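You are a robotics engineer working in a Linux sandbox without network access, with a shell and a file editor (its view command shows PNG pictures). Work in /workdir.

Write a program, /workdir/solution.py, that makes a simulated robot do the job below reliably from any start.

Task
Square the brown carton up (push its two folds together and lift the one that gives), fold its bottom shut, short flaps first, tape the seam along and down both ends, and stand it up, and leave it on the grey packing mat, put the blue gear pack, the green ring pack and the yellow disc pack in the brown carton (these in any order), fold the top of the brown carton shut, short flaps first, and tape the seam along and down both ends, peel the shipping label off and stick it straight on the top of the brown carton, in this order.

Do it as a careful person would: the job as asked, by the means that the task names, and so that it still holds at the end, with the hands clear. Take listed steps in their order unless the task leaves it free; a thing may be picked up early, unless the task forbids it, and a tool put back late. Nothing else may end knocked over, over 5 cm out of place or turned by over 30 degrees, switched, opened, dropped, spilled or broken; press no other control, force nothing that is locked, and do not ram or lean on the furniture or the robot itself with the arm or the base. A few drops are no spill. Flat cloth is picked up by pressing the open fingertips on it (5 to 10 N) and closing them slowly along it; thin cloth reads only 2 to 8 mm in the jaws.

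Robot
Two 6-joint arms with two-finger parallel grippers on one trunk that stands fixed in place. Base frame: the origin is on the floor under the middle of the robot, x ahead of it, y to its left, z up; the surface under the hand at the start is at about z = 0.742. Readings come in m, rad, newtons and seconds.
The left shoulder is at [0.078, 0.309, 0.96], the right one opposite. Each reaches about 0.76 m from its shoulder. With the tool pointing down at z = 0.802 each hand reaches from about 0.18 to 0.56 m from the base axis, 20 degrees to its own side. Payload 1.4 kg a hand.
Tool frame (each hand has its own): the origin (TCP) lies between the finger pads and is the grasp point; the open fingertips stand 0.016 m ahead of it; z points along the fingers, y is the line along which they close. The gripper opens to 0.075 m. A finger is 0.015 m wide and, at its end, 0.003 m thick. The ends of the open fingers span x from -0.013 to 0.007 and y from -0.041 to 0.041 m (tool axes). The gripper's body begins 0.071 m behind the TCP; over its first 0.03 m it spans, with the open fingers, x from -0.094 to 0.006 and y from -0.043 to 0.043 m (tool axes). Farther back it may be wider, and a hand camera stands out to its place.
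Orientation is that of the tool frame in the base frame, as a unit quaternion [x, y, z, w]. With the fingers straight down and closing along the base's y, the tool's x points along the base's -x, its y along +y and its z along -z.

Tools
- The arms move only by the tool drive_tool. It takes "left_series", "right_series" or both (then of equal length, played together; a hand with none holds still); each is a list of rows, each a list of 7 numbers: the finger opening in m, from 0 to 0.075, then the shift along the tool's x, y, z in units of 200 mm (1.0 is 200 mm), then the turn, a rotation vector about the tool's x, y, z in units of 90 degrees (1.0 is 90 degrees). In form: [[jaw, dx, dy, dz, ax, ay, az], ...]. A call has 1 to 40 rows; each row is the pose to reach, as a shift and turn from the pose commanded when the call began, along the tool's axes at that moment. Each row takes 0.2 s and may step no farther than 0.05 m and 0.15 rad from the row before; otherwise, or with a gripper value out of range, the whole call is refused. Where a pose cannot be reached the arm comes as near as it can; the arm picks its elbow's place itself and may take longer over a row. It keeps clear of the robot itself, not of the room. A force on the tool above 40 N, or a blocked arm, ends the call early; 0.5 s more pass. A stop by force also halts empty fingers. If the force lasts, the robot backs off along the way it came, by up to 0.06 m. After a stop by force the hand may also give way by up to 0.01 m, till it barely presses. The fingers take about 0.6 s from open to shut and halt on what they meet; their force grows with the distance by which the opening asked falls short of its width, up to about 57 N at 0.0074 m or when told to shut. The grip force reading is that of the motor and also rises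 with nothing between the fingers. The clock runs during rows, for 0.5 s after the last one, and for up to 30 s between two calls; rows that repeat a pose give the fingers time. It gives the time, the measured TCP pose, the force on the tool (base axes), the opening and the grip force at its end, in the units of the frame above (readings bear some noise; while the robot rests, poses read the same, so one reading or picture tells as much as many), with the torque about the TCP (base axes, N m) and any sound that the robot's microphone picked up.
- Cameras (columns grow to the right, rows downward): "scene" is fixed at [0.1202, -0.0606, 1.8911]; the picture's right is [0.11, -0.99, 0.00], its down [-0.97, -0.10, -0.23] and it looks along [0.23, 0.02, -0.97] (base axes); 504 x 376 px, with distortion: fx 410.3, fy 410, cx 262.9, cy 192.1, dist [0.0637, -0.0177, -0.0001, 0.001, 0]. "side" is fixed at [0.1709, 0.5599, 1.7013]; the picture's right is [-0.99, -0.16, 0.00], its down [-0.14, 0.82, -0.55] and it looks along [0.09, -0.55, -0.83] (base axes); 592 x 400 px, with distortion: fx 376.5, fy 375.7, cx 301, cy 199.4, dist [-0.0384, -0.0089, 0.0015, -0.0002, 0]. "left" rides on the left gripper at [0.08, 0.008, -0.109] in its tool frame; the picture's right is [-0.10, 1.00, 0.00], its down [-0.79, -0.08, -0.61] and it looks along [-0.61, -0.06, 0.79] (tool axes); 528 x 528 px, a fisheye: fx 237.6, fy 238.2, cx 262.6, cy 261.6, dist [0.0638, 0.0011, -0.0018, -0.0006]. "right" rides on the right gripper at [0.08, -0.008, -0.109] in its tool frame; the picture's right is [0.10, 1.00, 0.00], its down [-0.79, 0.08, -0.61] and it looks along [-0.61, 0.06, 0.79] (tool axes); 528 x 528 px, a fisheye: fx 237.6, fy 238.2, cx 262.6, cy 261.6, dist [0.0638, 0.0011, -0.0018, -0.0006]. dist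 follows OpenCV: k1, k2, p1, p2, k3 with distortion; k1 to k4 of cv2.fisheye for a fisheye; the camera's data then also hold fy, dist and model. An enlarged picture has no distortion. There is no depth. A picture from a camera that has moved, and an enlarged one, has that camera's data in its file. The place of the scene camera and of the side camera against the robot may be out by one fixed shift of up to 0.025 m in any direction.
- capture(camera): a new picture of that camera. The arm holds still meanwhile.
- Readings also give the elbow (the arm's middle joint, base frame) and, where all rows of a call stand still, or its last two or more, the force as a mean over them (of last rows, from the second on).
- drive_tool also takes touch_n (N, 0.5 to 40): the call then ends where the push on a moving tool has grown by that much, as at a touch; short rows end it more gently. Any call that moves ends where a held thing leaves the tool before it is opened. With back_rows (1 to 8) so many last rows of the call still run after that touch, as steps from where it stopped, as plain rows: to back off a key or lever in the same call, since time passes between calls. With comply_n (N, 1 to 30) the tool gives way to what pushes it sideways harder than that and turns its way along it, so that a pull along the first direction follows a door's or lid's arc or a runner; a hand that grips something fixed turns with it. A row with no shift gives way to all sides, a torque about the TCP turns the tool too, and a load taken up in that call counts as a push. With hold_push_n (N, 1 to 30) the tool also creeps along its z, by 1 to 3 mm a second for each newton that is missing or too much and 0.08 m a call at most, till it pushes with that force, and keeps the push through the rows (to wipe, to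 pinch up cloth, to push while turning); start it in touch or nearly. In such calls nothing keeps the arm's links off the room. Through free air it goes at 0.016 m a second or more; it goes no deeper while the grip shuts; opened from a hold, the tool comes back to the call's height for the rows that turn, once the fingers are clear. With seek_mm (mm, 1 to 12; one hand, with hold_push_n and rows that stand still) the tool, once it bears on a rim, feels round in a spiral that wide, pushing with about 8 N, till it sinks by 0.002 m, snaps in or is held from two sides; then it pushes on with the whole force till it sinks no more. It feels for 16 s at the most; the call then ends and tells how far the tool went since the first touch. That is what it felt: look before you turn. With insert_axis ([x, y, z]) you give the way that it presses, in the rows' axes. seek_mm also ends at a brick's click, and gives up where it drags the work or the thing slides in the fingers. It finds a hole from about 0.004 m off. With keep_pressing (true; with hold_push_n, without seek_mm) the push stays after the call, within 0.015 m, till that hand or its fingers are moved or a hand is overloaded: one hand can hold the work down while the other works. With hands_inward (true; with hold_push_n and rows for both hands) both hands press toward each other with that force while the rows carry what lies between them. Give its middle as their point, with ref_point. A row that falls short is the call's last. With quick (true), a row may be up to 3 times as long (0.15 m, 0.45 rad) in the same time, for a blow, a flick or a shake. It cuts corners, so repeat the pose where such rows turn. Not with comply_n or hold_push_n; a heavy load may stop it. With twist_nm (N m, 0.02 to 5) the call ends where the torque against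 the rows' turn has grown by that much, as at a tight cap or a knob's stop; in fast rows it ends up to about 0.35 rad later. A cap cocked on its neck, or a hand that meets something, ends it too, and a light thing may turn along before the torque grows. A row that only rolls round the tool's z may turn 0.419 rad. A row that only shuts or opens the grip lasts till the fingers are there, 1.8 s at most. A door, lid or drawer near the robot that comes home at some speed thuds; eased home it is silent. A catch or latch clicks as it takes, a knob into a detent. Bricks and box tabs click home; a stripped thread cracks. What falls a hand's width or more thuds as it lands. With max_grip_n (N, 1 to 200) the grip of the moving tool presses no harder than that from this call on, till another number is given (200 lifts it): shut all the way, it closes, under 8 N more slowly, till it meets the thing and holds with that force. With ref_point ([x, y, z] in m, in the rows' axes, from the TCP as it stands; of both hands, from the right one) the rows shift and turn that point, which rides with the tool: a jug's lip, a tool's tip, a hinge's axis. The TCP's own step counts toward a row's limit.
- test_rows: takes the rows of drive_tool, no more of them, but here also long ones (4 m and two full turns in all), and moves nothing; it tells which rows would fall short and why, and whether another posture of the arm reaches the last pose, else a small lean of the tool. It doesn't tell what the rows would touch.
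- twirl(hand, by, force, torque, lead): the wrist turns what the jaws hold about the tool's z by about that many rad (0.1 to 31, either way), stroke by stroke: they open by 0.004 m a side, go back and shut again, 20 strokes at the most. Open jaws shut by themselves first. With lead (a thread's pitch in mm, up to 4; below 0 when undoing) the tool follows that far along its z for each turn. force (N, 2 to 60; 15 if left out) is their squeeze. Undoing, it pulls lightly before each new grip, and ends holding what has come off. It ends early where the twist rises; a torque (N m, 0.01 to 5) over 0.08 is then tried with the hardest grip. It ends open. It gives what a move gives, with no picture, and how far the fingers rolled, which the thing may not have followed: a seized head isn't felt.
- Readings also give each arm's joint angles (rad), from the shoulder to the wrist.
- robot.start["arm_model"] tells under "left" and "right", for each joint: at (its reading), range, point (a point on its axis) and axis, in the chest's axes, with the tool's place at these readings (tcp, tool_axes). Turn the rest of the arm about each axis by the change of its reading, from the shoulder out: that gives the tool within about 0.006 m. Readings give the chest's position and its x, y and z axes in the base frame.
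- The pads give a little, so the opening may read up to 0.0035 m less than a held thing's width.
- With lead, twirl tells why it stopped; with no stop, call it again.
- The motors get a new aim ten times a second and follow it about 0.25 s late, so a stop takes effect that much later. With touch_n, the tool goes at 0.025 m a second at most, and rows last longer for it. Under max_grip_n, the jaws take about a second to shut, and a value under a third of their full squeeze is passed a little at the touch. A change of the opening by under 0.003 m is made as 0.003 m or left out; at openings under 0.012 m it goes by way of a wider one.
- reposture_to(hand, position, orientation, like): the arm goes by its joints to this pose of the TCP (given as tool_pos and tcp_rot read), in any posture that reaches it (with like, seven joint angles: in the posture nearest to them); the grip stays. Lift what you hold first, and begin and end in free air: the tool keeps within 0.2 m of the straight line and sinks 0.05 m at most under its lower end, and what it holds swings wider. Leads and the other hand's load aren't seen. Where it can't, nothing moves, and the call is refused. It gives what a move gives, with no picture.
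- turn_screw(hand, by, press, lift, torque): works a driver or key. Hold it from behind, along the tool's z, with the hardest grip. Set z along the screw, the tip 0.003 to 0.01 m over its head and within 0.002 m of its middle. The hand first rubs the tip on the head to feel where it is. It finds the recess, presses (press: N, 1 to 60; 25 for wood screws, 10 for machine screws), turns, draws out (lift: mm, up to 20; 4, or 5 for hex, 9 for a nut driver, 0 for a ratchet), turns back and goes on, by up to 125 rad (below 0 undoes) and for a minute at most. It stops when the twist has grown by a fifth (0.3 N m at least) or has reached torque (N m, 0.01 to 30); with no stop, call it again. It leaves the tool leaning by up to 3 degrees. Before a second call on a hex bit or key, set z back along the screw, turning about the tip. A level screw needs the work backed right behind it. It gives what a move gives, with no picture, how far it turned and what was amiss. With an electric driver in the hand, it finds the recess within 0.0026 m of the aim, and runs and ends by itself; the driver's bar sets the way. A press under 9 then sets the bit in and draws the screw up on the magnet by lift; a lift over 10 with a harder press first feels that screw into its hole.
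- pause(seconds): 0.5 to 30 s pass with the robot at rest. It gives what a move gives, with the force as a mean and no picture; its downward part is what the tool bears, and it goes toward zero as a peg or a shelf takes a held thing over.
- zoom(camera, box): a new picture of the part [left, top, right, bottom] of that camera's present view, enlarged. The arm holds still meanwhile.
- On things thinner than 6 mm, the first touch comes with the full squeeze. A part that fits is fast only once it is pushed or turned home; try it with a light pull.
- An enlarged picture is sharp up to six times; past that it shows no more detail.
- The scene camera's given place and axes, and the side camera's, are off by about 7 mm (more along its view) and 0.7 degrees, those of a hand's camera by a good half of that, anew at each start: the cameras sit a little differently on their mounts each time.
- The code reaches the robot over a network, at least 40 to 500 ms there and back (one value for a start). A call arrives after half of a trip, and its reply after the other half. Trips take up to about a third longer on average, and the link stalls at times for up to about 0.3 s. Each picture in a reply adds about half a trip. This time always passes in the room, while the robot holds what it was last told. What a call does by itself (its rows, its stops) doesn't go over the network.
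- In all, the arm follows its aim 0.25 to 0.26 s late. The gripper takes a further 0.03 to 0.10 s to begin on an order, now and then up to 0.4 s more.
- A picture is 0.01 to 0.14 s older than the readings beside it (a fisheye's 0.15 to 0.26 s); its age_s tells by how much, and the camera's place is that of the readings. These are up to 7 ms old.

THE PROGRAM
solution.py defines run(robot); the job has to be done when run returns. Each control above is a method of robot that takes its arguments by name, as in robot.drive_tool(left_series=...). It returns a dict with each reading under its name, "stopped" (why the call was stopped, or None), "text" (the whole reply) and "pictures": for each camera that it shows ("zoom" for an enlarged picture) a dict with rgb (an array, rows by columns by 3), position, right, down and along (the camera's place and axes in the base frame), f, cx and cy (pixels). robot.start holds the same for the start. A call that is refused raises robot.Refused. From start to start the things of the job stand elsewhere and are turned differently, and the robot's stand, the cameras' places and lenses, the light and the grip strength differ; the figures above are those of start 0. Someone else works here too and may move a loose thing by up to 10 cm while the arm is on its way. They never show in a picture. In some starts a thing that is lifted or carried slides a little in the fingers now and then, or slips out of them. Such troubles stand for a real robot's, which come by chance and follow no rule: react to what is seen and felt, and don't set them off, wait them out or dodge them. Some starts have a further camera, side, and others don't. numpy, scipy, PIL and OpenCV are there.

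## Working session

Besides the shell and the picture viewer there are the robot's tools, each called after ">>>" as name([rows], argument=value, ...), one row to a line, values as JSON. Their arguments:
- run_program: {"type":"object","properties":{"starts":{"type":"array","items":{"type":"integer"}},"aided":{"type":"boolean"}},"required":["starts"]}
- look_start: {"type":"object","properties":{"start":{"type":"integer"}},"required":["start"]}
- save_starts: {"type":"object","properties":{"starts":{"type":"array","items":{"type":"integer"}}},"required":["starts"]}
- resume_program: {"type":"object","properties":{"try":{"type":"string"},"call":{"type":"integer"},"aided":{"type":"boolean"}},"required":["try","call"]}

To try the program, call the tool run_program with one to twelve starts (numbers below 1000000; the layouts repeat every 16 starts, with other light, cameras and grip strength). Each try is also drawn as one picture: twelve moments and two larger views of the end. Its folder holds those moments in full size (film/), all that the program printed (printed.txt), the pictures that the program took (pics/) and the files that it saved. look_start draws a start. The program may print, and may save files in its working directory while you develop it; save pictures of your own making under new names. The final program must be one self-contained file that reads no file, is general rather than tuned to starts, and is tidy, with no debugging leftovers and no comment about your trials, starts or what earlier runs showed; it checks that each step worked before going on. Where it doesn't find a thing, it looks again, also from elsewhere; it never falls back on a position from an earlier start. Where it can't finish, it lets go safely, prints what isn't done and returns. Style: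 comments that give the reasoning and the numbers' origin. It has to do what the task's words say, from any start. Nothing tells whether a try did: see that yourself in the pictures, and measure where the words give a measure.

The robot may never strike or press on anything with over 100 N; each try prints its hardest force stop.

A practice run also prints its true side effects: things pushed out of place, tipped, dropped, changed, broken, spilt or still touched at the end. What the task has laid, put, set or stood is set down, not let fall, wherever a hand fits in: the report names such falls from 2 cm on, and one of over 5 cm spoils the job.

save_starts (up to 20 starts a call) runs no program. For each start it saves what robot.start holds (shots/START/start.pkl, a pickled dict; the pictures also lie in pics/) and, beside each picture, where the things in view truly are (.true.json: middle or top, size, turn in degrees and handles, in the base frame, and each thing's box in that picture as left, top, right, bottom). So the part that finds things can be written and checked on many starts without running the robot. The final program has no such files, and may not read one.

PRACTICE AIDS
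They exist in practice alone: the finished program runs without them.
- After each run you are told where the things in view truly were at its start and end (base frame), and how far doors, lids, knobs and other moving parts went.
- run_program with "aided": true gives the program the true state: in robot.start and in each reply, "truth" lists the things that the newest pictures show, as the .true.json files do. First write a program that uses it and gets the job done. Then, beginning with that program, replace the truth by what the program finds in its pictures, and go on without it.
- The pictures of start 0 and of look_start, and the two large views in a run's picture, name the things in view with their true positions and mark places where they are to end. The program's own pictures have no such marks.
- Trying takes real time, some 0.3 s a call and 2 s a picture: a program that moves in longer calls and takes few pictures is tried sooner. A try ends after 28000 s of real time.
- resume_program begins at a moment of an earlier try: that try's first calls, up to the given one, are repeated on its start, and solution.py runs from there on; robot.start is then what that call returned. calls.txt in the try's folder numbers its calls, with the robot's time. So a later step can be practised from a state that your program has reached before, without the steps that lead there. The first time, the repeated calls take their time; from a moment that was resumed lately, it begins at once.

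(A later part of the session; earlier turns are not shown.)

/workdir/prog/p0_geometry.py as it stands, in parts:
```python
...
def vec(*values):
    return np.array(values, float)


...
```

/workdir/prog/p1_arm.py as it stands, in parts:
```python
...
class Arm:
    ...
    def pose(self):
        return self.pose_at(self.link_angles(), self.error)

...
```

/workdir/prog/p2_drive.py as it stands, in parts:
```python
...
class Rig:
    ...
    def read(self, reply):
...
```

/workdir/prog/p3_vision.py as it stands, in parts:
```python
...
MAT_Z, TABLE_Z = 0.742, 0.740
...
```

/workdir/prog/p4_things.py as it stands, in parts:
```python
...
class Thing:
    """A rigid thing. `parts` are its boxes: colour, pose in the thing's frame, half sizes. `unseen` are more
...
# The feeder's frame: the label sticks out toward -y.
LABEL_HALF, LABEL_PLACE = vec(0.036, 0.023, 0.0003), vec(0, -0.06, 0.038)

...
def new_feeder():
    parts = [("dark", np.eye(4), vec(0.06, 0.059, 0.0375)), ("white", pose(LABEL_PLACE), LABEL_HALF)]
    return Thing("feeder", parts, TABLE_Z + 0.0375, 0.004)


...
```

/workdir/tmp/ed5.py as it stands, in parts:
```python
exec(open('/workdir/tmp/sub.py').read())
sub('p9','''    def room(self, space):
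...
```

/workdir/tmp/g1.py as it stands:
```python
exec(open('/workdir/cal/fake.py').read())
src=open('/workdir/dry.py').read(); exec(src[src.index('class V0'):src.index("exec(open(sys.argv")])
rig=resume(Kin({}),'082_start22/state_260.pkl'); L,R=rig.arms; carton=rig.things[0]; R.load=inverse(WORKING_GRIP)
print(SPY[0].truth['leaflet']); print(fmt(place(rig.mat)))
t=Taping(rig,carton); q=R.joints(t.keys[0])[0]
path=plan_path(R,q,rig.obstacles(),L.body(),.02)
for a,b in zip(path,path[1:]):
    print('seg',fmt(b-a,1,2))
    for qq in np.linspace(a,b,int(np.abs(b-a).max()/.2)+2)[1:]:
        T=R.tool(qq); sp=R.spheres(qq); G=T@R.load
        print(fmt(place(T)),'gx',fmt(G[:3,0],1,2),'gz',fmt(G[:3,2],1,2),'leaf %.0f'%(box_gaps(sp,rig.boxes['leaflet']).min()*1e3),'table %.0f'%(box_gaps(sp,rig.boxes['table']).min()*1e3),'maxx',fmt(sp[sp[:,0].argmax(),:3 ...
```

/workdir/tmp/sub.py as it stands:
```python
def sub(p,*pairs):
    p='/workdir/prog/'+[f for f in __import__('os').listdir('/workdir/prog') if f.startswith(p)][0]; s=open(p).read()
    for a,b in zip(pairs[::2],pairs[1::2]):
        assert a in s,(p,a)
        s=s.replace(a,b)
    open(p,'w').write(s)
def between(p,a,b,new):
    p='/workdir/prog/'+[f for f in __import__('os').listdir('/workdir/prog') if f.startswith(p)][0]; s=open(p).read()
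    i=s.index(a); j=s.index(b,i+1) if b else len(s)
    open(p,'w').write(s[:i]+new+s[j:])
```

```bash
cd /workdir && grep -n "^ *\(69[4-9]\|70[0-6]\)\b" runs/107_start90/calls.txt | cut -c1-330; sed -n 286,292p runs/107_start90/log.txt | cut -c1-400; ls runs/107_start90/ | tr '\n' ' ' | cut -c1-1500; cat prog/p2_drive.py
```

```text
694:694 1452.4 s drive_tool
695:695 1452.7 s capture
696:696 1456.7 s drive_tool
697:697 1462.1 s drive_tool
698:698 1462.4 s capture
699:699 1464.3 s drive_tool
700:700 1465.5 s drive_tool
701:701 1466.6 s drive_tool
702:702 1467.6 s reposture_to
703:703 1468.5 s reposture_to
704:704 1470.3 s drive_tool
705:705 1472.5 s drive_tool
706:706 1474.1 s drive_tool
   fits [0.53 0.49 0.55]
  saw 695 feeder 0.55 [718 70 777] yaw -102.7 [] moved [1 -2 -0] [-0.4 -0.1 -0.1]
  saw 698 feeder 0.63 [717 70 777] yaw -103.8 [] moved [-1 -0 0] [-0.0 0.2 -1.1]
   >> 701 ['stopped in row 1 (left hand): the force on the tool passed its limit at 40 N (the readings are from after the stop); the commanded pose is now the mea']
Trouble with the step 'stick the label on': a move was cut short (stopped in row 1 (left hand): the force on the tool passed its limit at 40 N (the readings are from after the stop); the commanded pose is now the measured one).
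   white area 0.00
  saw 710 carton 0.80 [437 -165 795] yaw -85.8 [93 90 94 91 96 95 93 91 95] moved [0 0 0] [0.0 0.0 0.0]
calls.txt check_106.pkl check_109.pkl check_138.pkl check_143.pkl check_171.pkl check_185.pkl check_233.pkl check_30.pkl check_309.pkl check_313.pkl check_334.pkl check_36.pkl check_50.pkl check_51.pkl check_514.pkl check_541.pkl check_569.pkl check_583.pkl check_610.pkl check_70.pkl check_83.pkl check_87.pkl film film.png log.txt look_102.pkl look_135.pkl look_168.pkl look_182.pkl look_196.pkl look_199.pkl look_201.pkl look_209.pkl look_219.pkl look_221.pkl look_230.pkl look_244.pkl look_273.pkl look_28.pkl look_292.pkl look_303.pkl look_331.pkl look_344.pkl look_346.pkl look_349.pkl look_355.pkl look_363.pkl look_366.pkl look_375.pkl look_377.pkl look_378.pkl look_396.pkl look_408.pkl look_410.pkl look_413.pkl look_418.pkl look_427.pkl look_430.pkl look_439.pkl look_441.pkl look_442.pkl look_461.pkl look_463.pkl look_466.pkl look_47.pkl look_471.pkl look_479.pkl look_482.pkl look_489.pkl look_492.pkl look_493.pkl look_511.pkl look_538.pkl look_566.pkl look_580.pkl look_594.pkl look_597.pkl look_599.pkl look_607.pkl look_621.pkl look_652.pkl look_67.pkl look_670.pkl look_681.pkl look_687.pkl look_695.pkl look_698.pkl look_710.pkl look_736.pkl look_761.pkl look_769.pkl look_776.pkl look_790.pkl look_80.pkl pics printed.txt solution.py state_135.pkl state_168.pkl state_182.pkl state_196.pkl state_28.pkl state_307.pkl state_344.pkl state_408.pkl state_461.pkl state_47.pkl state_511.pkl state_538.pkl state_566.pkl state_580.pkl state_594.pkl state_67.pkl state_685.pkl state_80.p
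# ---------------------------------------------------------------------------------------------------------
# Driving the arms
# ---------------------------------------------------------------------------------------------------------
FAR_AWAY = np.array([[9.0, 0, 0, 0]])       # stands for the other arm where that will have made room


def only(good, ways):
    """Puts the ways that aren't good out of reach, so that no plan takes them."""
    return shifted(ways, ~good[:, None, None] * Z * 9)


class Rig:
    """Both arms and the room round them."""

    def __init__(self, robot):
        self.robot = robot
        self.left, self.right = self.arms = Arm("left"), Arm("right")
        self.heard, self.mat, self.rng = [], None, np.random.default_rng(0)
        self.things = []                        # those that rest on the table and have been found
        # The robot's own crossbar and mast, measured in pictures; the rest is added as it is seen.
        self.boxes = {"crossbar": (pose((0.025, 0, 0.828)), vec(0.14, 0.43, 0.034)),
                      "mast": (pose((-0.06, 0, 1.2)), vec(0.045, 0.045, 0.4)),
                      "table": (pose((0.7, 0, MAT_Z - 0.1)), vec(0.6, 1.2, 0.1))}
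        self.read(robot.start)
        self.lose_step(self.arms)

    def other(self, arm):
        return self.right if arm is self.left else self.left

    def read(self, reply):
        for arm in self.arms:
            if arm.name + "_tool_pos" in reply:
                arm.reading = pose(reply[arm.name + "_tool_pos"],
                                   Rotation.from_quat(reply[arm.name + "_tcp_rot"]).as_matrix())
                arm.q = solve(arm.name, arm.reading)[0]     # finer than the rounded joint readings
                arm.gap, arm.force = reply[arm.name + "_finger_gap"], vec(*reply[arm.name + "_ft_force"])
        self.heard += [line for line in reply.get("text", "").splitlines() if line.startswith("heard")]
        return reply

    def hears(self, sound):
        return any(sound in line for line in self.heard)

    def lose_step(self, arms):
        """After a stop the robot commands about the pose where the hand stands."""
        for arm in arms:
            arm.push, arm.lean, arm.in_step = np.zeros(3), np.zeros(6), False
            arm.command, arm.aim = arm.reading, arm.pose

    def regain_step(self, arm):
        """Rows are relative to the last command; naming a pose outright makes that known exactly again."""
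        T = arm.reading
        try:
            self.read(self.robot.reposture_to(hand=arm.name, position=place(T).tolist(),
                                              orientation=Rotation.from_matrix(axes(T)).as_quat().tolist()))
        except self.robot.Refused:
            return
        arm.command, arm.aim, arm.in_step = T, arm.pose, True

    def move(self, ways, pushes=None, step=0.03, rest=0, least=1, **options):
        """Leads each arm of `ways` through its true poses, with equally many for both. `pushes` are the forces
        that the tools exert there (or, given once, at the end). A row covers `step` at most, each stretch has
        `least` rows or more, and `rest` more rows stand still at the end."""
        ways = {arm: list(np.reshape(way, (-1, 4, 4))) for arm, way in ways.items()}
        count = max(map(len, ways.values()))
        forces, commands = {}, {arm: [] for arm in ways}
        for arm in ways:
            push = np.asarray((pushes or {}).get(arm, arm.push), float)
            forces[arm] = push if push.ndim == 2 else np.linspace(arm.push, push, count + 1)[1:]
        for i in range(count):
            twists = [twist_between(arm.aim, way[i]) for arm, way in ways.items()]
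            rows = max(least, *(math.ceil(max(norm(t[:3]) / step, norm(t[3:]) / 0.12) - 1e-6) for t in twists))
            for arm, way in ways.items():
                before = arm.joints(arm.aim)[0]
                for share in np.arange(1, rows + 1) / rows:
                    q = arm.joints(blend(arm.aim, way[i], share))[0]
                    commands[arm].append(arm.command_for(q, arm.push + (forces[arm][i] - arm.push) * share, before))
                    before = q
                arm.aim, arm.push = way[i], forces[arm][i]
        self.send(commands, rest, options)

    def send(self, commands, rest, options):
        """Cuts the commands into rows that the robot takes (0.05 m, 0.15 rad, 40 a call) and plays them."""
        rows = {arm: [arm.command] for arm in commands}
        for poses in zip(*commands.values()):
            twists = [twist_between(rows[arm][-1], T) for arm, T in zip(commands, poses)]
            count = max(1, *(math.ceil(max(norm(t[:3]) / 0.048, norm(t[3:]) / 0.145)) for t in twists))
            for arm, twist in zip(commands, twists):
                rows[arm] += [nudged(rows[arm][-1], twist * k / count) for k in range(1, count + 1)]
        rows = {arm: poses[1:] + poses[-1:] * rest for arm, poses in rows.items()}
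        for first in range(0, max(map(len, rows.values())), 40):
            series = {}
            for arm, poses in rows.items():
                steps = inverse(arm.command) @ np.array(poses[first:first + 40])
                series[arm.name + "_series"] = np.c_[np.full(len(steps), arm.jaw), place(steps) / 0.2,
                                                     to_rotvec(axes(steps)) / (math.pi / 2)].tolist()
                arm.command = poses[first:first + 40][-1]
            try:
                reply = self.read(self.robot.drive_tool(**series, **options))
            except self.robot.Refused as refusal:
                self.lose_step(rows)
                raise Mishap(f"a move was refused ({refusal})")
            self.check_stop(reply, rows)

    def check_stop(self, reply, arms):
        """A row that falls short by little does no harm: the next free move makes the command known again."""
        if reply["stopped"]:
            for arm in arms:
                if "blocked" in reply["stopped"] and norm(arm.push) > 8:
                    arm.most_turn = max(0.9 * arm.most_turn, 0.19)
            self.lose_step(self.arms)
            raise Mishap(f"a move was cut short ({reply['stopped']})")
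        if "out of reach" in reply["text"]:
            short = np.array(re.findall(r"short by ([\d.]+) m and ([\d.]+) rad", reply["text"]), float)
            if not len(short) or (short > (0.025, 0.1)).any():
                self.lose_step(arms)
                raise Mishap("a pose was out of reach")
            for arm in arms:
                arm.in_step &= f"{arm.name} hand out of reach" not in reply["text"]

    def shift(self, arm, by, push=None, **options):
        self.move({arm: shifted(arm.aim, by)}, None if push is None else {arm: push}, **options)

    def set_jaw(self, arm, opening, **options):
        arm.jaw = opening
        self.move({arm: arm.aim}, rest=3, **options)

    def obstacles(self, but=()):
        """The boxes to keep clear of, without those of the things and fixtures named in `but`."""
        return ([box for name, box in self.boxes.items() if name not in but]
                + [box for thing in self.things if thing.name not in but for box in thing.boxes()])

    def freedom(self, arm, tools, gap=None, touched=(), but=(), beside=None, tip=0.02):
        """How well the arm can take each of a stack of tool poses: 1 is amply, under 0 not at all. Ample are
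        0.2 rad from a joint's limit, 0.04 m from the other arm (which may be given as the spheres `beside`), and
        0.02 m from the room, less toward the fingertips. Their last `tip` and the load may touch the table
        and the boxes `touched`."""
        q, room = arm.joints(tools)
        free, able = room / 0.2, room > 0
        spheres = arm.spheres(q[able], gap)
        behind = ((carry(tools[able], TIP)[:, None] - spheres[..., :3]) * tools[able][:, None, :3, 2]).sum(-1)
        behind[:, HAND_SPHERES:] = 1
        ample = np.clip(0.2 * behind, 0.005, 0.02)
        shares = [box_gaps(spheres, box) / ample for box in self.obstacles([*but, "table"])]
        behind[:, ARM_SPHERES:] = -1
        shares += [np.where(behind < tip, 1, box_gaps(spheres, box) / ample)
                   for box in [*touched, self.boxes["table"]]]
        apart = sphere_gap(spheres, self.other(arm).body() if beside is None else beside)
        free[able] = np.min([free[able], np.min(shares, (0, 2)), (apart - 0.01) / 0.03, own_gap(spheres) / 0.015], 0)
        return np.minimum(free, 1)

    def plan(self, arm, what, make, ranges, checks, enough=0.1, **scene):
        """Searches for a good way to do something. `make` turns columns of values from the `ranges` (least, best,
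        most; without a best one, all are as good) into a stack of ways, each a few tool poses, and further stacks.
        `checks` names the poses to check, with those arguments of `freedom` in which they differ from `scene`.
        Gives the best way and what belongs to it, if its freedom is `enough`."""
        low, best, high = np.transpose([r if len(r) == 3 else (r[0], np.mean(r), r[1]) for r in ranges])
        wished = np.array([len(r) == 3 for r in ranges])
        shares = self.rng.uniform(-1, 1, (600, len(best))) * np.linspace(0, 1, 600)[:, None] ** (0.4 * wished)

        def merit():
            return np.where(free > 0, np.sqrt(np.abs(free)), 2 * free) - (shares ** 2 * wished).sum(1) / 8

        for spread in (0.3, 0.25, 0.2, 0.15, 0.1, 0.1, 0.05):
            values = best + shares * np.where(shares < 0, best - low, high - best)
            made = make(*values.T)
            ways = made[0][:, list(checks)]
            q, room = arm.joints(ways)
            steps = twist_between(ways[:, :-1], ways[:, 1:])
            jumps = np.abs(np.diff(q, axis=1)).max(-1) - 6 * norm(steps[..., :3]) - 1.5 * norm(steps[..., 3:])
            free = np.minimum(np.minimum(room.min(1), 0.5 - jumps.max(1, initial=0)) / 0.2, 1)
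            # Reach is quick to check and bounds the merit, so only promising ways are checked against the room.
            checked = np.zeros(len(ways), bool)
            while checked.sum() < 240 and not checked[np.argsort(-merit())[:8]].all():
                some = np.argsort(np.where(checked, np.inf, -merit()))[:40]
                checked[some] = True
                for k, special in enumerate(checks.values()):
                    free[some] = np.minimum(free[some], self.freedom(arm, ways[some, k], **{**scene, **special}))
            top = np.argsort(np.where(checked, -merit(), np.inf))[:8]
            if free[top[0]] > (0.9 if spread > 0.2 else 0.5) and merit()[top[0]] > 0.75 - (0.3 - spread) * 4:
                break
            more = shares[self.rng.choice(top, 200)] + self.rng.normal(0, spread, (200, len(best)))
            shares = np.vstack([shares[top], np.clip(more, -1, 1)])
        explain(self, arm, what, ways[top[0]], free[top[0]], values[top[0]], checks, scene)  #dev
        if free[top[0]] < enough:
            raise Mishap(f"the {arm.name} hand has no room to {what}")
        return [column[top[0]] for column in made]

    def park(self, arm, jaw=None):
        """Out to its own side, clear of the other arm's work."""
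        s = MIRROR[arm.name]
        self.travel(arm, pose((0.27, -s * 0.47, 1.03), attitude(-s * 30, 15)), jaw)

    def travel(self, arm, goal, jaw=None, but=(), margin=0.02):
        """Takes the hand to a pose by a free way. `but` names what it need not keep clear of."""
        if not arm.in_step:
            self.regain_step(arm)
        q, room = arm.joints(goal)
        if room < 0:
            raise Mishap(f"the {arm.name} hand can't reach a pose")
        arm.idle, other = False, self.other(arm)
        if other.idle and sphere_gap(arm.spheres(np.linspace(arm.joints(arm.aim)[0], q, 8)), other.body()).min() < 0.03:
            self.park(other)
        jaw = arm.jaw if jaw is None else jaw
        arm.jaw = max(arm.jaw, jaw)     # planned with the wider of the two openings
        paths = [plan_path(arm, q, self.obstacles(but), other.body(), margin, seed) for seed in range(6 if arm.held else 1)]
        ways = [arm.tool(np.vstack([np.linspace(a, b, int(np.abs(b - a).max() / 0.1) + 2)[1:] for a, b in zip(path, path[1:])]))
                for path in paths]
        if arm.held:        # a load is carried by the way on which it stays lowest
            ways.sort(key=lambda way: (carry(way @ arm.load, arm.held.spheres[:, :3])[..., 2].max(1) - TABLE_Z).sum())
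        arm.jaw = jaw
        self.move({arm: ways[0]}, {arm: np.zeros(3)}, step=0.04, rest=1)

    def settle(self, arm, T, tolerance=0.001, **options):
        """Goes to a pose in free air and works off what the joints' friction leaves over."""
        self.move({arm: T}, rest=1, **options)
        for _ in range(3):
            miss = carry(T, arm.point) - arm.where()
            if np.abs(miss).max() < tolerance:
                break
            self.shift(arm, 0.7 * miss, rest=1)
```

```bash
cd /workdir && cat tmp/s15.py; cat tmp/k6.py; sed -n 140,377p prog/p3_vision.py | grep -n "def take_view" -A32
```

```text
exec(open('/workdir/cal/fake.py').read()); LEVEL=0
l=int(sys.argv[1])
rig=fake_rig(l); job=Job(rig.robot); job.rig=rig; job.carton,job.gun,job.feeder=rig.things[:3]; job.packs=rig.things[3:]; job.achieve('room',job.make_room,6)
for yaw in map(float,sys.argv[2].split(',')):
  for x in map(float,sys.argv[3].split(',')):
    o=[]
    for y in map(float,sys.argv[4].split(',')):
        foot=flat_pose(x,y,yaw,MAT_Z)@pose(X*WIDTH/2); c=job.carton.posed(shear=2); c.lay(*place(foot)[:2],yaw,False); FREE.clear(); plan_squaring(rig,c,-9); f=[v for v,_ in FREE]
        things=rig.things; rig.things=[t for t in things if t.name!='gun']; FREE.clear(); plan_squaring(rig,c,-9); rig.things=things
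        o.append('%4.0f l%3.0f %.2f %.2f/%.2f |'%(job.squaring_room(foot)*1e3,toward_leaflet(rig,c,foot[None])[0]*1e3,*f,FREE[1][0]))
    print(yaw,x,*o,flush=True)
# whole job from a given step on the fake: k6.py LEVEL first last layouts
exec(open('/workdir/cal/fake.py').read()); LEVEL=int(sys.argv[1]); first,last=int(sys.argv[2]),int(sys.argv[3])
def mark(job,name): 
    if LEVEL>=0: o.append('%d:'%job.count+fmt([f for f,n in FREE],1,2)); FREE.clear()
_ach=Job.achieve
def achieve(self,what,step,rounds):
    for _ in range(rounds):
        try:
            self.empty_hands()
            if step(): return True
        except Mishap as e: o.append(str(e)); return False
Job.achieve=achieve
_print=print
def print(*a,**k):
    if not str(a[0]).startswith(('Not done','The job')): _print(*a,**k)
for l in (map(int,sys.argv[4:]) if sys.argv[4:] else range(16)):
    t0=time.time(); FREE.clear(); o=[]; rig=fake_rig(l); job=Job(rig.robot); job.rig=rig; job.carton,job.gun,job.feeder,b,g,y=rig.things; job.packs=[g,b,y]; job.gun_home=job.gun.pose; c=job.carton
    def put(g): c.lay(*place(g)[:2],heading(g[:3,0]),True)
    job.count=1; job.achieve('room',job.make_room,6); mark(job,'')
    if first>4: c.form[0]=87; put(job.goal('bottom up'))
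    if first>8: c.form[1:5]=41,102,41,102
    if first>9: c.form[1:5]=90,102,90,102
    if first>11: c.form[5:]=c.form[1:5]; c.form[1:5]=0; put(job.goal('upright'))
    if first>14:
        for p,at in zip(job.packs,((0,.048,.027),(0,-.008,.027),(0,-.008,.056))): p.pose=c.foot@pose(at); job.packed[p]=pose(at)
    if first>18: c.form[1:5]=41,90,41,90
    if first>19: c.form[1:5]=90
    job.count=first; STOP[0]=last+1; job.work()
    print(l,fmt(place(c.pose)),*o,'%.0fs'%(time.time()-t0),flush=True)
94:def take_view(rig, arm):
95-    """A picture of this hand. Where the mat shows, it corrects the camera's pose and the arm's model."""
96-    picture = rig.read(rig.robot.capture(camera=arm.name))["pictures"][arm.name]
97-    camera = camera_model(arm, picture)
98-    view = View(picture, camera(arm.error))
99-    view.fit = 0
100-    for each in rig.arms:
101-        view.hide(each.spheres(each.joints(each.pose)[0], each.gap)[:ARM_SPHERES])
102-    view.hide_box(*rig.boxes["crossbar"])
103-    if rig.mat is not None:
104-        J = slope(lambda error: twist_between(view.frame, camera(error)), arm.error)
105-        loaded = norm(arm.push) + arm.weight
106-        cov = J @ arm.error_cov @ J.T + np.diag((PICTURE_SD * (1 + loaded / 2)) ** 2)
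107-        twist, cov_after, view.fit = fit_mat(view, rig.mat, cov)
108-        if view.fit > 0.25 and twist @ np.linalg.solve(cov, twist) < 50:
109-            learn(arm, J, cov, twist, cov_after)
110-            view.frame = nudged(view.frame, twist)
111-            inside, outside = (view.sample(view.log, view.project(carry(rig.mat, MAT_POINTS + MAT_OUTWARD * w)))
112-                               for w in (-0.005, 0.005))
113-            good = mat_to_table(inside, outside)
114-            if good.sum() > 25:
115-                arm.tints.append(np.median(view.tint(inside[good]), 0) - MAT_TINT)
116-    view.mount = inverse(arm.pose) @ camera(arm.error)
117-    if arm.tints:
118-        view.white = np.median(arm.tints, 0)
119-    return view
120-
121-
122-def calibrate_mount(arm, views, given_mount):
123-    """Ties the fingertips to the camera. The brightest value of each pixel over several pictures shows the dark
124-    open fingers on a light ground; their outline (tool frame) was measured in such pictures."""
125-    corners = [(-0.0391, 0.0378, -0.03), (-0.0078, 0.0378, 0.016), (0.0052, 0.0378, 0.016),
126-               (0.0052, 0.0406, 0.016), (0.0077, 0.0438, -0.0141), (0.0077, 0.0505, -0.03)]
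```

```bash
cd /workdir && sed -n 1,60p runs/107_start82/log.txt | cut -c1-220; echo; sed -n 1,32p runs/107_start88/log.txt | cut -c1-220; sed -n 66,77p runs/107_start82/calls.txt | tr '\n' ';'; sed -n 46,58p runs/107_start88/calls.txt | tr '\n' ';'
```

```text
   found carton 0.90 gun 0.74 feeder 0.58 green pack 0.76 blue pack 0.95 yellow pack 0.80
  saw 29 carton 0.90 [433 -358 820] yaw -101.1 [2 -0 -0 -0 -0 0 0 -0 0] moved [0 0 0] [0.0 0.0 0.0]
      err [-0.1 -0.2 -0.2] 0.1 bbf=0 fbf=0 lbf=0 rbf=-0 btf=0 ftf=0 ltf=0 rtf=-0 bw=178 lw=2 rw=2
== find the things at call 29, t 54, real 90
  saw 31 blue pack 1.00 [442 -67 755] yaw 168.5 [] moved [1 1 -1] [-0.0 0.1 0.5]
  saw 34 blue pack 1.00 [443 -68 754] yaw -11.7 [] moved [1 -1 -1] [-0.2 0.0 -0.2]
  saw 44 blue pack 0.95 [6 0 13] yaw 179.7 [] moved [-1 -0 -0] [0.3 -0.1 -0.2]
== make room at call 50, t 102, real 161
   plan l pin the carton 0.26 [-10 67 36 -81] 1:crossbar#69=5 2:T0#12=1
   plan l pin the carton 0.28 [-24 78 35 -75] 1:crossbar#69=6 2:reach
   plan r slide the carton -0.21 [72 16 156] 4:j6+ 6:j6+
    check 52 0.90 0.84 [-0 -1 -0]
    check 58 0.78 0.78 [-1 -3 0]
   lag [-14 1 -0][14 -2 2][6 -3 -0] [3 -0 0][-2 6 -3][2 -4 -1]
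   lag [2 -0 0][12 -2 1][5 -3 -1] [2 -0 0][-4 5 -2][-3 1 2]
  saw 68 carton 0.94 [417 -345 821] yaw -96.8 [2 -1 1 -1 -1 0 0 0 -0] moved [4 3 1] [0.2 0.1 -0.8]
      err [-0.3 -0.3 0.5] -0.5 bbf=0 fbf=0 lbf=0 rbf=-0 btf=0 ftf=0 ltf=0 rtf=0 bw=178 lw=2 rw=2
== slide the flat carton into reach at call 68, t 148, real 228
   plan l pin the carton 0.24 [-14 71 35 -77] 1:crossbar#69=5 2:T0#12=1
    check 71 0.96 0.94 [-0 -3 0]
    check 72 0.97 0.97 [1 0 -0]
   >> 75 ['stopped in row 2 (left hand): the force on the tool passed its limit at 40 N (the readings are from after the stop); the commanded pose is now the mea']
Trouble with the step 'square the carton up': a move was cut short (stopped in row 2 (left hand): the force on the tool passed its limit at 40 N (the readings are from after the stop); the commanded pose is now the measu
  saw 87 carton 0.96 [417 -345 820] yaw -96.8 [3 -0 1 -0 -1 -0 0 -2 -2] moved [-0 -0 -1] [0.1 -0.1 0.0]
      err [-0.4 -0.5 0.1] -0.5 bbf=0 fbf=0 lbf=0 rbf=-0 btf=0 ftf=0 ltf=0 rtf=0 bw=178 lw=2 rw=2
   plan l pin the carton 0.29 [-19 72 36 -75] 1:crossbar#69=6 2:T0#12=2
    check 90 0.93 0.93 [-0 -3 0]
    check 91 0.97 0.96 [-0 1 -0]
  saw 109 carton 0.94 [441 -334 822] yaw -90.4 [2 1 1 -0 -1 1 0 -0 -0] moved [16 -55 1] [0.2 0.1 6.3]
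      err [-1.0 -0.9 1.6] -0.2 bbf=0 fbf=-0 lbf=1 rbf=-0 btf=1 ftf=-0 ltf=1 rtf=-0 bw=178 lw=2 rw=2
    check 111 0.95 0.95 [-0 1 -0]
    check 117 0.79 0.79 [0 1 1]
   lag [-6 1 -0][7 3 1][-3 8 2] [4 -0 0][-3 7 -3][4 -5 -1]
   lag [-6 1 -0][13 2 2][7 -2 0] [0 -0 0][-4 6 -0][-4 1 1]
  saw 130 carton 0.95 [417 -349 821] yaw -94.7 [2 -1 1 -2 -1 2 0 0 -0] moved [4 0 1] [-0.1 -0.1 1.3]
      err [-0.9 0.2 0.6] 0.5 bbf=0 fbf=0 lbf=0 rbf=-0 btf=1 ftf=-0 ltf=0 rtf=-0 bw=178 lw=2 rw=2
   plan l pin the carton 0.22 [-23 70 35 -75] 1:crossbar#69=4 2:T0#12=1
   plan r lift the fold -0.02 [-40 110 40] 1:gun8#55=-0
Trouble with the step 'square the carton up': the right hand has no room to lift the fold.
  saw 139 carton 0.96 [418 -349 821] yaw -94.9 [2 -0 1 -1 -1 1 0 -0 -0] moved [1 -0 -0] [-0.0 0.1 -0.2]
      err [0.5 -0.3 0.4] 0.3 bbf=0 fbf=0 lbf=0 rbf=-0 btf=1 ftf=-0 ltf=0 rtf=-0 bw=178 lw=2 rw=2
   plan l pin the carton 0.22 [-23 70 35 -77] 1:crossbar#69=4 2:T0#12=1
   plan r lift the fold -0.04 [-40 110 41] 1:gun8#55=-1
Trouble with the step 'square the carton up': the right hand has no room to lift the fold.
  saw 147 carton 0.97 [417 -351 822] yaw -94.7 [2 1 1 -1 -2 2 0 -1 0] moved [-1 -2 1] [0.4 -0.1 0.2]
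      err [-0.4 -1.4 1.7] 0.5 bbf=0 fbf=0 lbf=0 rbf=-0 btf=1 ftf=-0 ltf=0 rtf=-0 bw=178 lw=2 rw=2
   plan l pin the carton 0.21 [-22 69 35 -75] 1:crossbar#69=4 2:T0#12=1
   plan r lift the fold -0.14 [-40 110 40] 1:gun8#55=-2
Trouble with the step 'square the carton up': the right hand has no room to lift the fold.
  saw 155 carton 0.92 [417 -351 824] yaw -94.7 [1 1 1 -1 1 1 0 -2 -0] moved [-1 -1 2] [0.2 -0.1 0.0]
      err [-0.9 -1.7 3.6] 0.5 bbf=0 fbf=0 lbf=0 rbf=-0 btf=1 ftf=-0 ltf=0 rtf=-0 bw=178 lw=2 rw=2
   plan l pin the carton 0.21 [-23 69 35 -75] 1:crossbar#69=4 2:T0#12=1
   plan r lift the fold -0.14 [-40 110 39] 1:gun8#55=-2
Trouble with the step 'square the carton up': the right hand has no room to lift the fold.
  saw 163 carton 0.96 [417 -351 823] yaw -94.9 [1 0 1 -1 0 1 0 -1 0] moved [1 0 -0] [-0.1 0.1 -0.3]
      err [0.0 -1.5 3.3] 0.3 bbf=0 fbf=0 lbf=0 rbf=-0 btf=1 ftf=-0 ltf=0 rtf=-0 bw=178 lw=2 rw=2
   plan l pin the carton 0.23 [-26 71 35 -76] 1:crossbar#69=5 2:T0#12=1
   plan r lift the fold -0.09 [-40 110 39] 1:gun8#55=-1
Trouble with the step 'square the carton up': the right hand has no room to lift the fold.
Not done: square the carton up; stand it on its top; fold the left bottom flap; fold the right bottom flap; fold the back bottom flap; fold the front bottom flap; tape the bottom; lay the gun aside; stand the carton up; 

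   found carton 0.98 gun 0.69 feeder 0.69 green pack 1.00 blue pack 0.97 yellow pack 0.81
  saw 27 carton 0.98 [383 -185 822] yaw -89.2 [2 0 0 -0 -0 0 0 -0 -0] moved [0 0 0] [0.0 0.0 0.0]
      err [0.2 0.2 1.2] -0.1 bbf=0 fbf=0 lbf=0 rbf=-0 btf=0 ftf=0 ltf=0 rtf=-0 bw=178 lw=2 rw=2
== find the things at call 27, t 40, real 72
== make room at call 27, t 40, real 72
    check 30 0.85 0.85 [0 -0 -0]
    check 36 0.91 0.91 [0 -0 -1]
   lag [29 -3 0][-29 3 -0][-9 6 4] [2 -0 0][-1 6 -0][-4 -1 1]
   lag [3 -0 0][-32 3 -0][-9 7 3] [2 -0 0][-3 4 -0][-3 -1 1]
  saw 46 carton 0.96 [418 -193 821] yaw -94.4 [2 1 1 -0 -0 0 1 -1 -2] moved [-7 2 1] [0.0 0.1 1.6]
      err [-1.0 0.2 0.4] -0.3 bbf=0 fbf=0 lbf=0 rbf=-0 btf=0 ftf=0 ltf=0 rtf=-0 bw=178 lw=2 rw=2
== slide the flat carton into reach at call 46, t 80, real 135
    check 49 0.86 0.86 [-2 -1 0]
    check 50 0.96 0.94 [1 1 0]
   >> 56 ['stopped in row 35 (right hand): the force on the tool passed its limit at 43 N (the readings are from after the stop); the commanded pose is now the m']
Trouble with the step 'square the carton up': a move was cut short (stopped in row 35 (right hand): the force on the tool passed its limit at 43 N (the readings are from after the stop); the commanded pose is now the mea
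   >> 60 ['left hand out of reach, approached as far as the arm can: row 5 (row 5: the arm would meet the other arm; short by 0.012 m and 0.017 rad)']
   fits [-0.65 -0.65 -0.50 -0.50]
   fits [-0.65 -0.65 -0.50 -0.50 -0.07 -0.07]
   fits [-0.67 -0.67 -0.13 -0.13]
   fits [-0.67 -0.67 -0.13 -0.13 -0.56 -0.56]
   fits [-0.37 -0.37 -0.26 -0.26]
   fits [-0.37 -0.37 -0.26 -0.26 -0.33 -0.33]
Trouble with the step 'square the carton up': the carton is not to be seen.
   fits [-0.55 -0.55 -0.40 -0.40]
   fits [-0.55 -0.55 -0.40 -0.40 -0.64 -0.64]
   fits [-0.55 -0.55 -0.23 -0.23]
   fits [-0.55 -0.55 -0.23 -0.23 -0.99 -0.99]
   fits [-0.55 -0.55 -0.43 -0.43]
   fits [-0.55 -0.55 -0.43 -0.43 -0.49 -0.49]
Trouble with the step 'square the carton up': the carton is not to be seen.
   fits [-0.59 -0.59 -0.27 -0.27]
66 138.8 s capture;67 147.8 s drive_tool;68 148.2 s capture;69 155.7 s drive_tool;70 159.9 s drive_tool;71 160.3 s capture;72 161.1 s capture;73 163.0 s drive_tool;74 164.2 s drive_tool;75 165.7 s drive_tool;76 166.7 s reposture_to;77 167.8 s reposture_to;46 80.1 s capture;47 88.3 s drive_tool;48 93.1 s drive_tool;49 93.2 s capture;50 93.5 s capture;51 95.0 s drive_tool;52 96.6 s drive_tool;53 98.2 s drive_tool;54 99.6 s drive_tool;55 104.7 s drive_tool;56 112.2 s drive_tool;57 113.0 s reposture_to;58 113.8 s reposture_to;
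```

```bash
cd /workdir && cp -r prog prog_bak_107b && python3 - <<'E'
exec(open('/workdir/tmp/sub.py').read())
sub('p4','LABEL_HALF, LABEL_PLACE = vec(0.036, 0.023, 0.0003), vec(0, -0.06, 0.038)','LABEL_HALF, LABEL_PLACE = vec(0.036, 0.023, 0.0003), vec(0, -0.065, 0.039)',
'''vec(0.06, 0.059, 0.0375)), ("white", pose(LABEL_PLACE), LABEL_HALF)]
    return Thing("feeder", parts, TABLE_Z + 0.0375, 0.004)''','''vec(0.059, 0.053, 0.037)), ("white", pose(LABEL_PLACE), LABEL_HALF)]
    return Thing("feeder", parts, TABLE_Z + 0.037, 0.004, unseen=[(pose((0, -0.057, 0.035)), vec(0.05, 0.004, 0.002))])''')
E
./mk2.sh exp/g1.py; cat cal/fake.py; cat tmp/s14.py; python3 tmp/s14.py x 0 2 6 8 14 15 1 9 11; sed -n 1,200p prog/p1_arm.py
```

```text
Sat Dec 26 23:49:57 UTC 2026
"""kinematic stand-in for the robot, to test reach and free ways on all layouts"""
exec(open('/workdir/cal/replay.py').read())
import json
def load_truth(s):
    T={}
    for f in glob.glob('/workdir/shots/%d/pics/*.true.json'%s):
        d=json.load(open(f))
        for t in (d if isinstance(d,list) else d.get('things',d)): T[t['name']]=t
    return T
class Kin:
    class Refused(Exception): pass
    def __init__(s,truth):
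        s.T={h:pose((.27,-MIRROR[h]*.47,1.03),attitude(-MIRROR[h]*30,15)) for h in MIRROR}; s.gap={h:.075 for h in MIRROR}; s.start=s.reply(); s.start['truth']=list(truth.values()); s.held=.003
    def reply(s):
        r=dict(text='heard: rip',stopped=None,time=0)
        for h in MIRROR: r.update({h+'_tool_pos':place(s.T[h]),h+'_tcp_rot':Rotation.from_matrix(axes(s.T[h])).as_quat(),h+'_finger_gap':s.gap[h],h+'_ft_force':[0,0,0]})
        return r
    def drive_tool(s,**kw):
        for h in MIRROR:
            if h+'_series' in kw: r=np.array(kw[h+'_series'][-1]); s.T[h]=s.T[h]@pose(r[1:4]*.2,from_rotvec(r[4:]*math.pi/2)); s.gap[h]=max(r[0],s.held)
        return s.reply()
    def reposture_to(s,**kw): return s.reply()
def fake_rig(l):
    T=load_truth(l); spy=Spy(Kin(T)); spy.fake=1; rig=Rig(spy); rig.mat=flat_pose(*MATS[l],0,MAT_Z)
    rig.boxes['leaflet']=rig.mat@pose((0.39,-0.09,0.07),turn(Y,36)),vec(.11,.3,.2)
    for a in rig.arms: a.command_for=lambda q,push,before,a=a: chain(a.name,q)[0]; a.link_angles=lambda a=a:a.q; a.error=a.error*0
    rig.lose_step(rig.arms)
    c=Carton(); t=T['brown carton inside']; p=carry(tpose(t,np.eye(4),'top'),vec(.075,.045,0)); c.lay(p[0],p[1],t['yaw'],False)
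    gun=new_gun(); gun.pose=flat_pose(MATS[l][0]-.016,MATS[l][1]-.341,10,.769); fe=new_feeder(); fe.pose=tpose(T['shipping label'],np.eye(4))@pose(-LABEL_PLACE)
    ps=[new_pack(k) for k in PACK_SIZES]
    for p,n in zip(ps,('blue gear pack','green ring pack','yellow disc pack')): p.pose=tpose(T[n],np.eye(4))
    rig.things=[c,gun,fe]+ps; gun.share=1
    return rig
def take_view(rig,arm):
    class V: frame=arm.aim@pose(camera_place(arm.name)); mount=np.eye(4)
    return V
def _fit(self,*a,**k): self.share=1; return 1
Thing.fit=_fit
Carton.scan=lambda *a:None

_pick_up=pick_up
def pick_up(rig,arm,thing,grip,opening,width,*a,**k):
    rig.robot.r.held=np.min(width); _pick_up(rig,arm,thing,grip,opening,width,*a,**k); rig.robot.r.held=.003
Carton.merit=lambda s,v:1

_ls=[0]
def label_shows(rig,c): _ls[0]+=1; return _ls[0]%2==0
def take_view(rig,arm):
    class V: frame=arm.aim@pose(camera_place(arm.name)); mount=np.eye(4)
    return V
_take_view=take_view
def take_view(rig,arm):
    v=_take_view(rig,arm); v.log=0; v.project=lambda p:p; v.sample=lambda l,p:p; v.tint=lambda p:p; return v
def strip_seen(rig,carton,view,contrast,way): contrast[:]=1; print('   strip',fmt(way,1,2))
exec(open('/workdir/cal/fake.py').read()); LEVEL=0
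V=[]
_ex=explain
def explain(rig, arm, what, way, free, values, checks, scene): _ex(rig, arm, what, way, free, values, checks, scene); V.append(values)
for l in map(int,sys.argv[2:]):
    rig=fake_rig(l); job=Job(rig.robot); job.rig=rig; job.carton,job.gun,job.feeder=rig.things[:3]; o=[]; job.packs=rig.things[3:]; job.achieve('room',job.make_room,6); t0=time.time(); FREE.clear()
    g=job.flat_goal(); o.append(fmt(place(g@pose(-X*WIDTH/2))[:2])+'%.0f room %.0f'%(heading(g[:3,0]),job.squaring_room(g)*1e3)); n=len(FREE); o.append(fmt([f for f,_ in FREE[-2:]],1,2))
    print(l,MATS[l],*o,fmt(V[-1]*(1e3,1,1)),n,'%.1fs'%(time.time()-t0))
0 (0.385, -0.25) [435 -160]-96 room 7 [0.46 0.80] [-30082 110000 40283] 2 1.6s
2 (0.385, -0.3) [423 -258]-96 room 8 [0.26 0.66] [-35146 110000 40680] 2 1.4s
6 (0.385, -0.25) [435 -184]-96 room 9 [0.46 0.48] [-39872 110000 40480] 2 2.5s
8 (0.385, -0.2) [435 -144]-96 room 9 [0.46 0.40] [-38450 110000 43986] 2 2.5s
14 (0.385, -0.3) [435 -258]-96 room 9 [0.38 0.45] [-40000 110000 45917] 2 2.3s
15 (0.385, -0.25) [423 -220]-96 room 5 [0.29 0.34] [-36810 110000 35000] 22 23.7s
1 (0.435, -0.3) [485 -246]-96 room 9 [0.93 0.64] [-40000 110000 46893] 2 0.8s
9 (0.435, -0.25) [485 -196]-96 room 9 [0.96 0.64] [-40000 110000 46893] 2 0.8s
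11 (0.435, -0.25) [485 -196]-96 room 9 [0.94 0.62] [-40000 110000 46535] 2 1.1s
# ---------------------------------------------------------------------------------------------------------
# The arms: kinematics, shape and softness
# ---------------------------------------------------------------------------------------------------------
MIRROR = {"left": -1, "right": 1}
# Link sizes and joint ranges are those of robot.start["arm_model"], without its idle third joint.
ARM_BASE = {"left": vec(0.06, 0.3, 0.96), "right": vec(0.06, -0.3, 0.96)}
UPPER_ARM, FOREARM, WRIST_DROP = vec(0, 0, 0.264), vec(0.245, 0, 0.06), 0.074
SHOULDER_OUT, WRIST_TO_TCP = 0.02, vec(0.044, 0, 0.1663)
JOINT_LOW = vec(-2.583, -1.536, 0.035, -1.536, 0.035, -2.059)
JOINT_HIGH = vec(3.019, 2.059, 3.054, 1.536, 3.107, 2.059)
DOWN = np.diag([-1.0, 1.0, -1.0])
OPEN = 0.075
TIP = vec(0, 0, 0.016)

# Identified from the lag of the joint readings behind their commands: stiffness (N m/rad), the dead band
# that friction leaves (rad), and how that band widens with the joint's load (rad/N m).
STIFFNESS = vec(80, 80, 80, 10, 10, 10)
DEAD_BAND = vec(0.0068, 0.009, 0.003, 0.020, 0.0185, 0.015)
DEAD_BAND_PER_LOAD = vec(0, 0.002, 0.0033, 0.004, 0, 0)
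DROOP = vec(0, 0.0003, 0.0008, 0, 0, 0)
# Identified from hand pictures of the mat: play (rad) and give (rad/N m) between motor and link.
PLAY = np.radians([0.17, 0.09, 0.04, 0.07, 0.16, 0.15])
GIVE = np.radians([0.05, 0.05, 0.03, 0.45, 0.65, 0.7])
# What differs from one day to the next, and by about how much: six joint offsets, the shift and turn of the
# arm's base, and the shift and turn of the camera on its mount.
ERROR_MEAN = np.r_[np.zeros(9), 0, np.radians(-0.9), 0, np.zeros(6)]
ERROR_SD = np.r_[np.radians([0.5, 0.6, 0.6, 3, 2.5, 2.5]), 0.025, 0.025, 0.008, np.radians([0.25, 0.5, 1.5]),
                 np.full(3, 0.0045), np.radians([0.5] * 3)]


def attitude(azimuth, tilt, roll=0):
    """Tool axes: from straight down the fingers tilt toward the azimuth. At roll 0 the camera is below."""
    return turn(Z, azimuth) @ turn(Y, -np.asarray(tilt)) @ turn(Z, roll) @ DOWN


def holding(p, R, point=TIP):
    """The tool pose with axes R that brings the tool's point to p."""
    return pose(p - (R @ np.asarray(point)[..., None])[..., 0], R)


def chain(name, q):
    """Tool pose, and each joint's axis and a point on it."""
    s, q = MIRROR[name], np.asarray(q)
    yaw = spin(Z, s * q[..., 0])
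    forearm = yaw @ spin(Y, q[..., 1] + q[..., 2] - math.pi / 2)
    wrist = forearm @ spin(Y, q[..., 3] - math.pi / 2)
    R = wrist @ spin(X, -s * (q[..., 4] - math.pi / 2)) @ spin(Z, -s * q[..., 5]) @ DOWN
    shoulder = ARM_BASE[name] + yaw[..., 0] * SHOULDER_OUT
    elbow = shoulder + yaw @ spin(Y, q[..., 1]) @ UPPER_ARM
    upper_wrist = elbow + forearm @ FOREARM
    lower_wrist = upper_wrist - wrist[..., 2] * WRIST_DROP
    across = yaw[..., 1]
    joint_axes = np.stack([s * yaw[..., 2], across, across, across, -s * wrist[..., 0], s * R[..., 2]], -2)
    pivots = np.stack([0 * shoulder + ARM_BASE[name], shoulder, elbow, upper_wrist, lower_wrist, lower_wrist], -2)
    return pose(lower_wrist + R @ WRIST_TO_TCP, R), joint_axes, pivots


def solve(name, T):
    """Elbow-up joint angles for a tool pose, and how far (about rad) the arm is from being all but stretched out.
    In the last 5 mm, the joints' friction reads as a force of 40 N."""
    s = MIRROR[name]
    w = place(T) - axes(T) @ WRIST_TO_TCP - ARM_BASE[name]
    yaw = np.arctan2(w[..., 1], w[..., 0])
    M = spin(Z, -yaw) @ axes(T) @ DOWN
    pitch = np.arctan2(M[..., 0, 2], M[..., 2, 2])
    out = norm(w[..., :2]) - SHOULDER_OUT + WRIST_DROP * np.sin(pitch)
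    up = w[..., 2] + WRIST_DROP * np.cos(pitch)
    a, b, c = norm(UPPER_ARM), norm(FOREARM), np.hypot(out, up)
    bend = np.arccos(np.clip((c * c - a * a - b * b) / (2 * a * b), -1, 1))
    shoulder = np.arctan2(out, up) - np.arctan2(b * np.sin(bend), a + b * np.cos(bend))
    elbow = bend + math.atan2(FOREARM[2], FOREARM[0])
    q = [s * yaw, shoulder, elbow, wrap(pitch - shoulder - elbow + math.pi, 2 * math.pi),
         math.pi / 2 + s * np.arcsin(np.clip(M[..., 1, 2], -1, 1)), -s * np.arctan2(M[..., 1, 0], M[..., 1, 1])]
    return np.stack(q, -1), (a + b - c - 0.005) * 10


def beads(start, end, count, radius):
    """A row of spheres (x, y, z, radius)."""
    return np.c_[np.linspace(start, end, count), np.full(count, radius)]


def camera_place(name):
    return vec(0.08, -MIRROR[name] * 0.008, -0.109)


def hand_spheres(name, gap):
    """The hand in its tool frame, measured in pictures: two tapering fingers, their carriages, the rail, the
    motor and the camera on its stalk."""
    finger = np.vstack([beads((0.005, 0.002, 0.006), (0.007, 0.002, -0.05), 5, 0.002),
                        beads((-0.015, 0.002, 0.004), (-0.09, 0.002, -0.05), 6, 0.002),
                        beads((0.004, 0.006, 0.003), (0.006, 0.033, -0.05), 5, 0.002),
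                        beads((-0.015, 0.006, 0.003), (-0.06, 0.033, -0.05), 5, 0.002),
                        beads((0.004, 0.002, 0.014), (-0.006, 0.002, 0.014), 2, 0.002),
                        beads((0, 0.026, -0.062), (-0.092, 0.026, -0.062), 5, 0.012)]) + vec(0, gap / 2, 0, 0)
    rail = [beads((-0.002, y, -0.08), (-0.086, y, -0.08), 4, 0.012) for y in (-0.033, 0, 0.033)]
    return np.vstack([finger, finger * vec(1, -1, 1, 1), *rail,
                      beads((-0.044, 0, -0.115), (-0.044, 0, -0.175), 3, 0.033),
                      beads((0, 0, -0.12), (0.06, 0, -0.115), 4, 0.009), np.r_[camera_place(name), 0.018]])


HAND_SPHERES = len(hand_spheres("left", 0))
ARM_SPHERES = HAND_SPHERES + 13     # with those of the links; those of a load follow


def leading(R, direction):
    """The corner of the shut fingertips that lies foremost in a direction, in the tool's frame."""
    corners = np.array([(x, y, TIP[2]) for x in (-0.008, 0.005) for y in (-0.003, 0.003)])
    return corners[np.argmax((np.asarray(direction)[..., None, :] @ R @ corners.T)[..., 0, :], -1)]


def gripping(R, direction):
    """Whether the shut fingertips hold on card when they press that way. They do with their outer side, and
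    slide with their end or their narrow edges."""
    return np.abs(R[..., 1] @ direction) > 0.68


def rise_of(R, points):
    """How far points of the tool lie above the lowest corner of its shut fingertips."""
    return (R @ (points - leading(R, -Z))[..., None])[..., 2, 0]


def carry_spheres(T, spheres):
    centres = carry(T, spheres[:, :3])
    return np.concatenate([centres, np.broadcast_to(spheres[:, 3:], centres.shape[:-1] + (1,))], -1)


class Arm:
    """One arm: what it reads, what it was told, and the model that links both to where the hand truly is."""

    def __init__(self, name):
        self.name = name
        self.error, self.error_cov = ERROR_MEAN, np.diag(ERROR_SD ** 2)
        self.reading = self.q = self.gap = self.force = None
        self.command = None                     # the pose that the robot was last told, as it reads poses
        self.aim = None                         # the true pose that was meant by it
        self.in_step = False                    # False after a stop, when the command is only roughly known
        self.idle = False                       # True while it only stands where its last task has left it
        self.jaw = OPEN
        self.tints = []                         # the colour cast of its camera, picture by picture
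        self.lean = np.zeros(6)                 # -1..1: on which side of its dead band each joint trails
        self.push, self.point = np.zeros(3), TIP    # the force that the tool is to exert, and where
        self.held, self.load = None, np.eye(4)      # the thing that it carries, and its pose in the tool's frame
        self.most_turn = 0.255                      # by which a push may turn its command off its pose (rad)
        self.source = None                          # where that thing lay, and the opening with which it was taken

    @property
    def weight(self):
        return 9.81 * self.held.mass if self.held else 0

    def base(self, error=None):
        error = self.error if error is None else error
        return nudged(pose(ARM_BASE[self.name]), error[6:12]) @ pose(-ARM_BASE[self.name])

    def set_error(self, error):
        """With a new model, the standing command means another pose."""
        meant = self.joints(self.aim)[0] - self.error[:6]
        self.error, self.aim = error, self.pose_at(meant, error)

    def torques(self, q, push):
        """Joint torques from the arm's own weight (link masses estimated), and from the load and the push."""
        T, joint_axes, pivots = chain(self.name, q)

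        def of(point, force, joints=6):
            return (np.cross(point - pivots, force) * joint_axes).sum(1) * (np.arange(6) < joints)

        links = [((pivots[j] + pivots[j + 1]) / 2, mass, j + 1) for j, mass in ((1, 1.2), (2, 0.9), (3, 0.45))]
        links += [(pivots[4], 0.35, 5), (carry(T, (-0.035, 0, -0.1)), 0.75, 6)]
        own = sum(of(centre, -9.81 * mass * Z, joints) for centre, mass, joints in links)
        return own, of(place(T @ self.load), -self.weight * Z) + of(carry(T, self.point), -push)

    def link_angles(self):
        """The links' angles by the readings, but for the joint offsets."""
        return self.q - PLAY * self.lean + GIVE * sum(self.torques(self.q, self.push))

    def pose_at(self, link_angles, error):
        return self.base(error) @ chain(self.name, link_angles + error[:6])[0]

    @property
    def pose(self):
        return self.pose_at(self.link_angles(), self.error)

    def where(self):
        return carry(self.pose, self.point)

    def lag(self):
        return carry(self.aim, self.point) - self.where()

    def joints(self, T):
        """True joint angles for true tool poses, and the room (rad) that is left to the nearest limit."""
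        q, slack = solve(self.name, inverse(self.base()) @ T)
        read = q - self.error[:6]
        return q, np.minimum(np.minimum(read - JOINT_LOW, JOINT_HIGH - read).min(-1), slack)

    def tool(self, q):
        return self.base() @ chain(self.name, q)[0]

    def spheres(self, q, gap=None):
        """The arm, the hand and its load as spheres, for true joint angles."""
        T, joint_axes, pivots = chain(self.name, q)
        shoulder, elbow, upper, lower = (pivots[..., j, :] for j in (1, 2, 3, 4))
```

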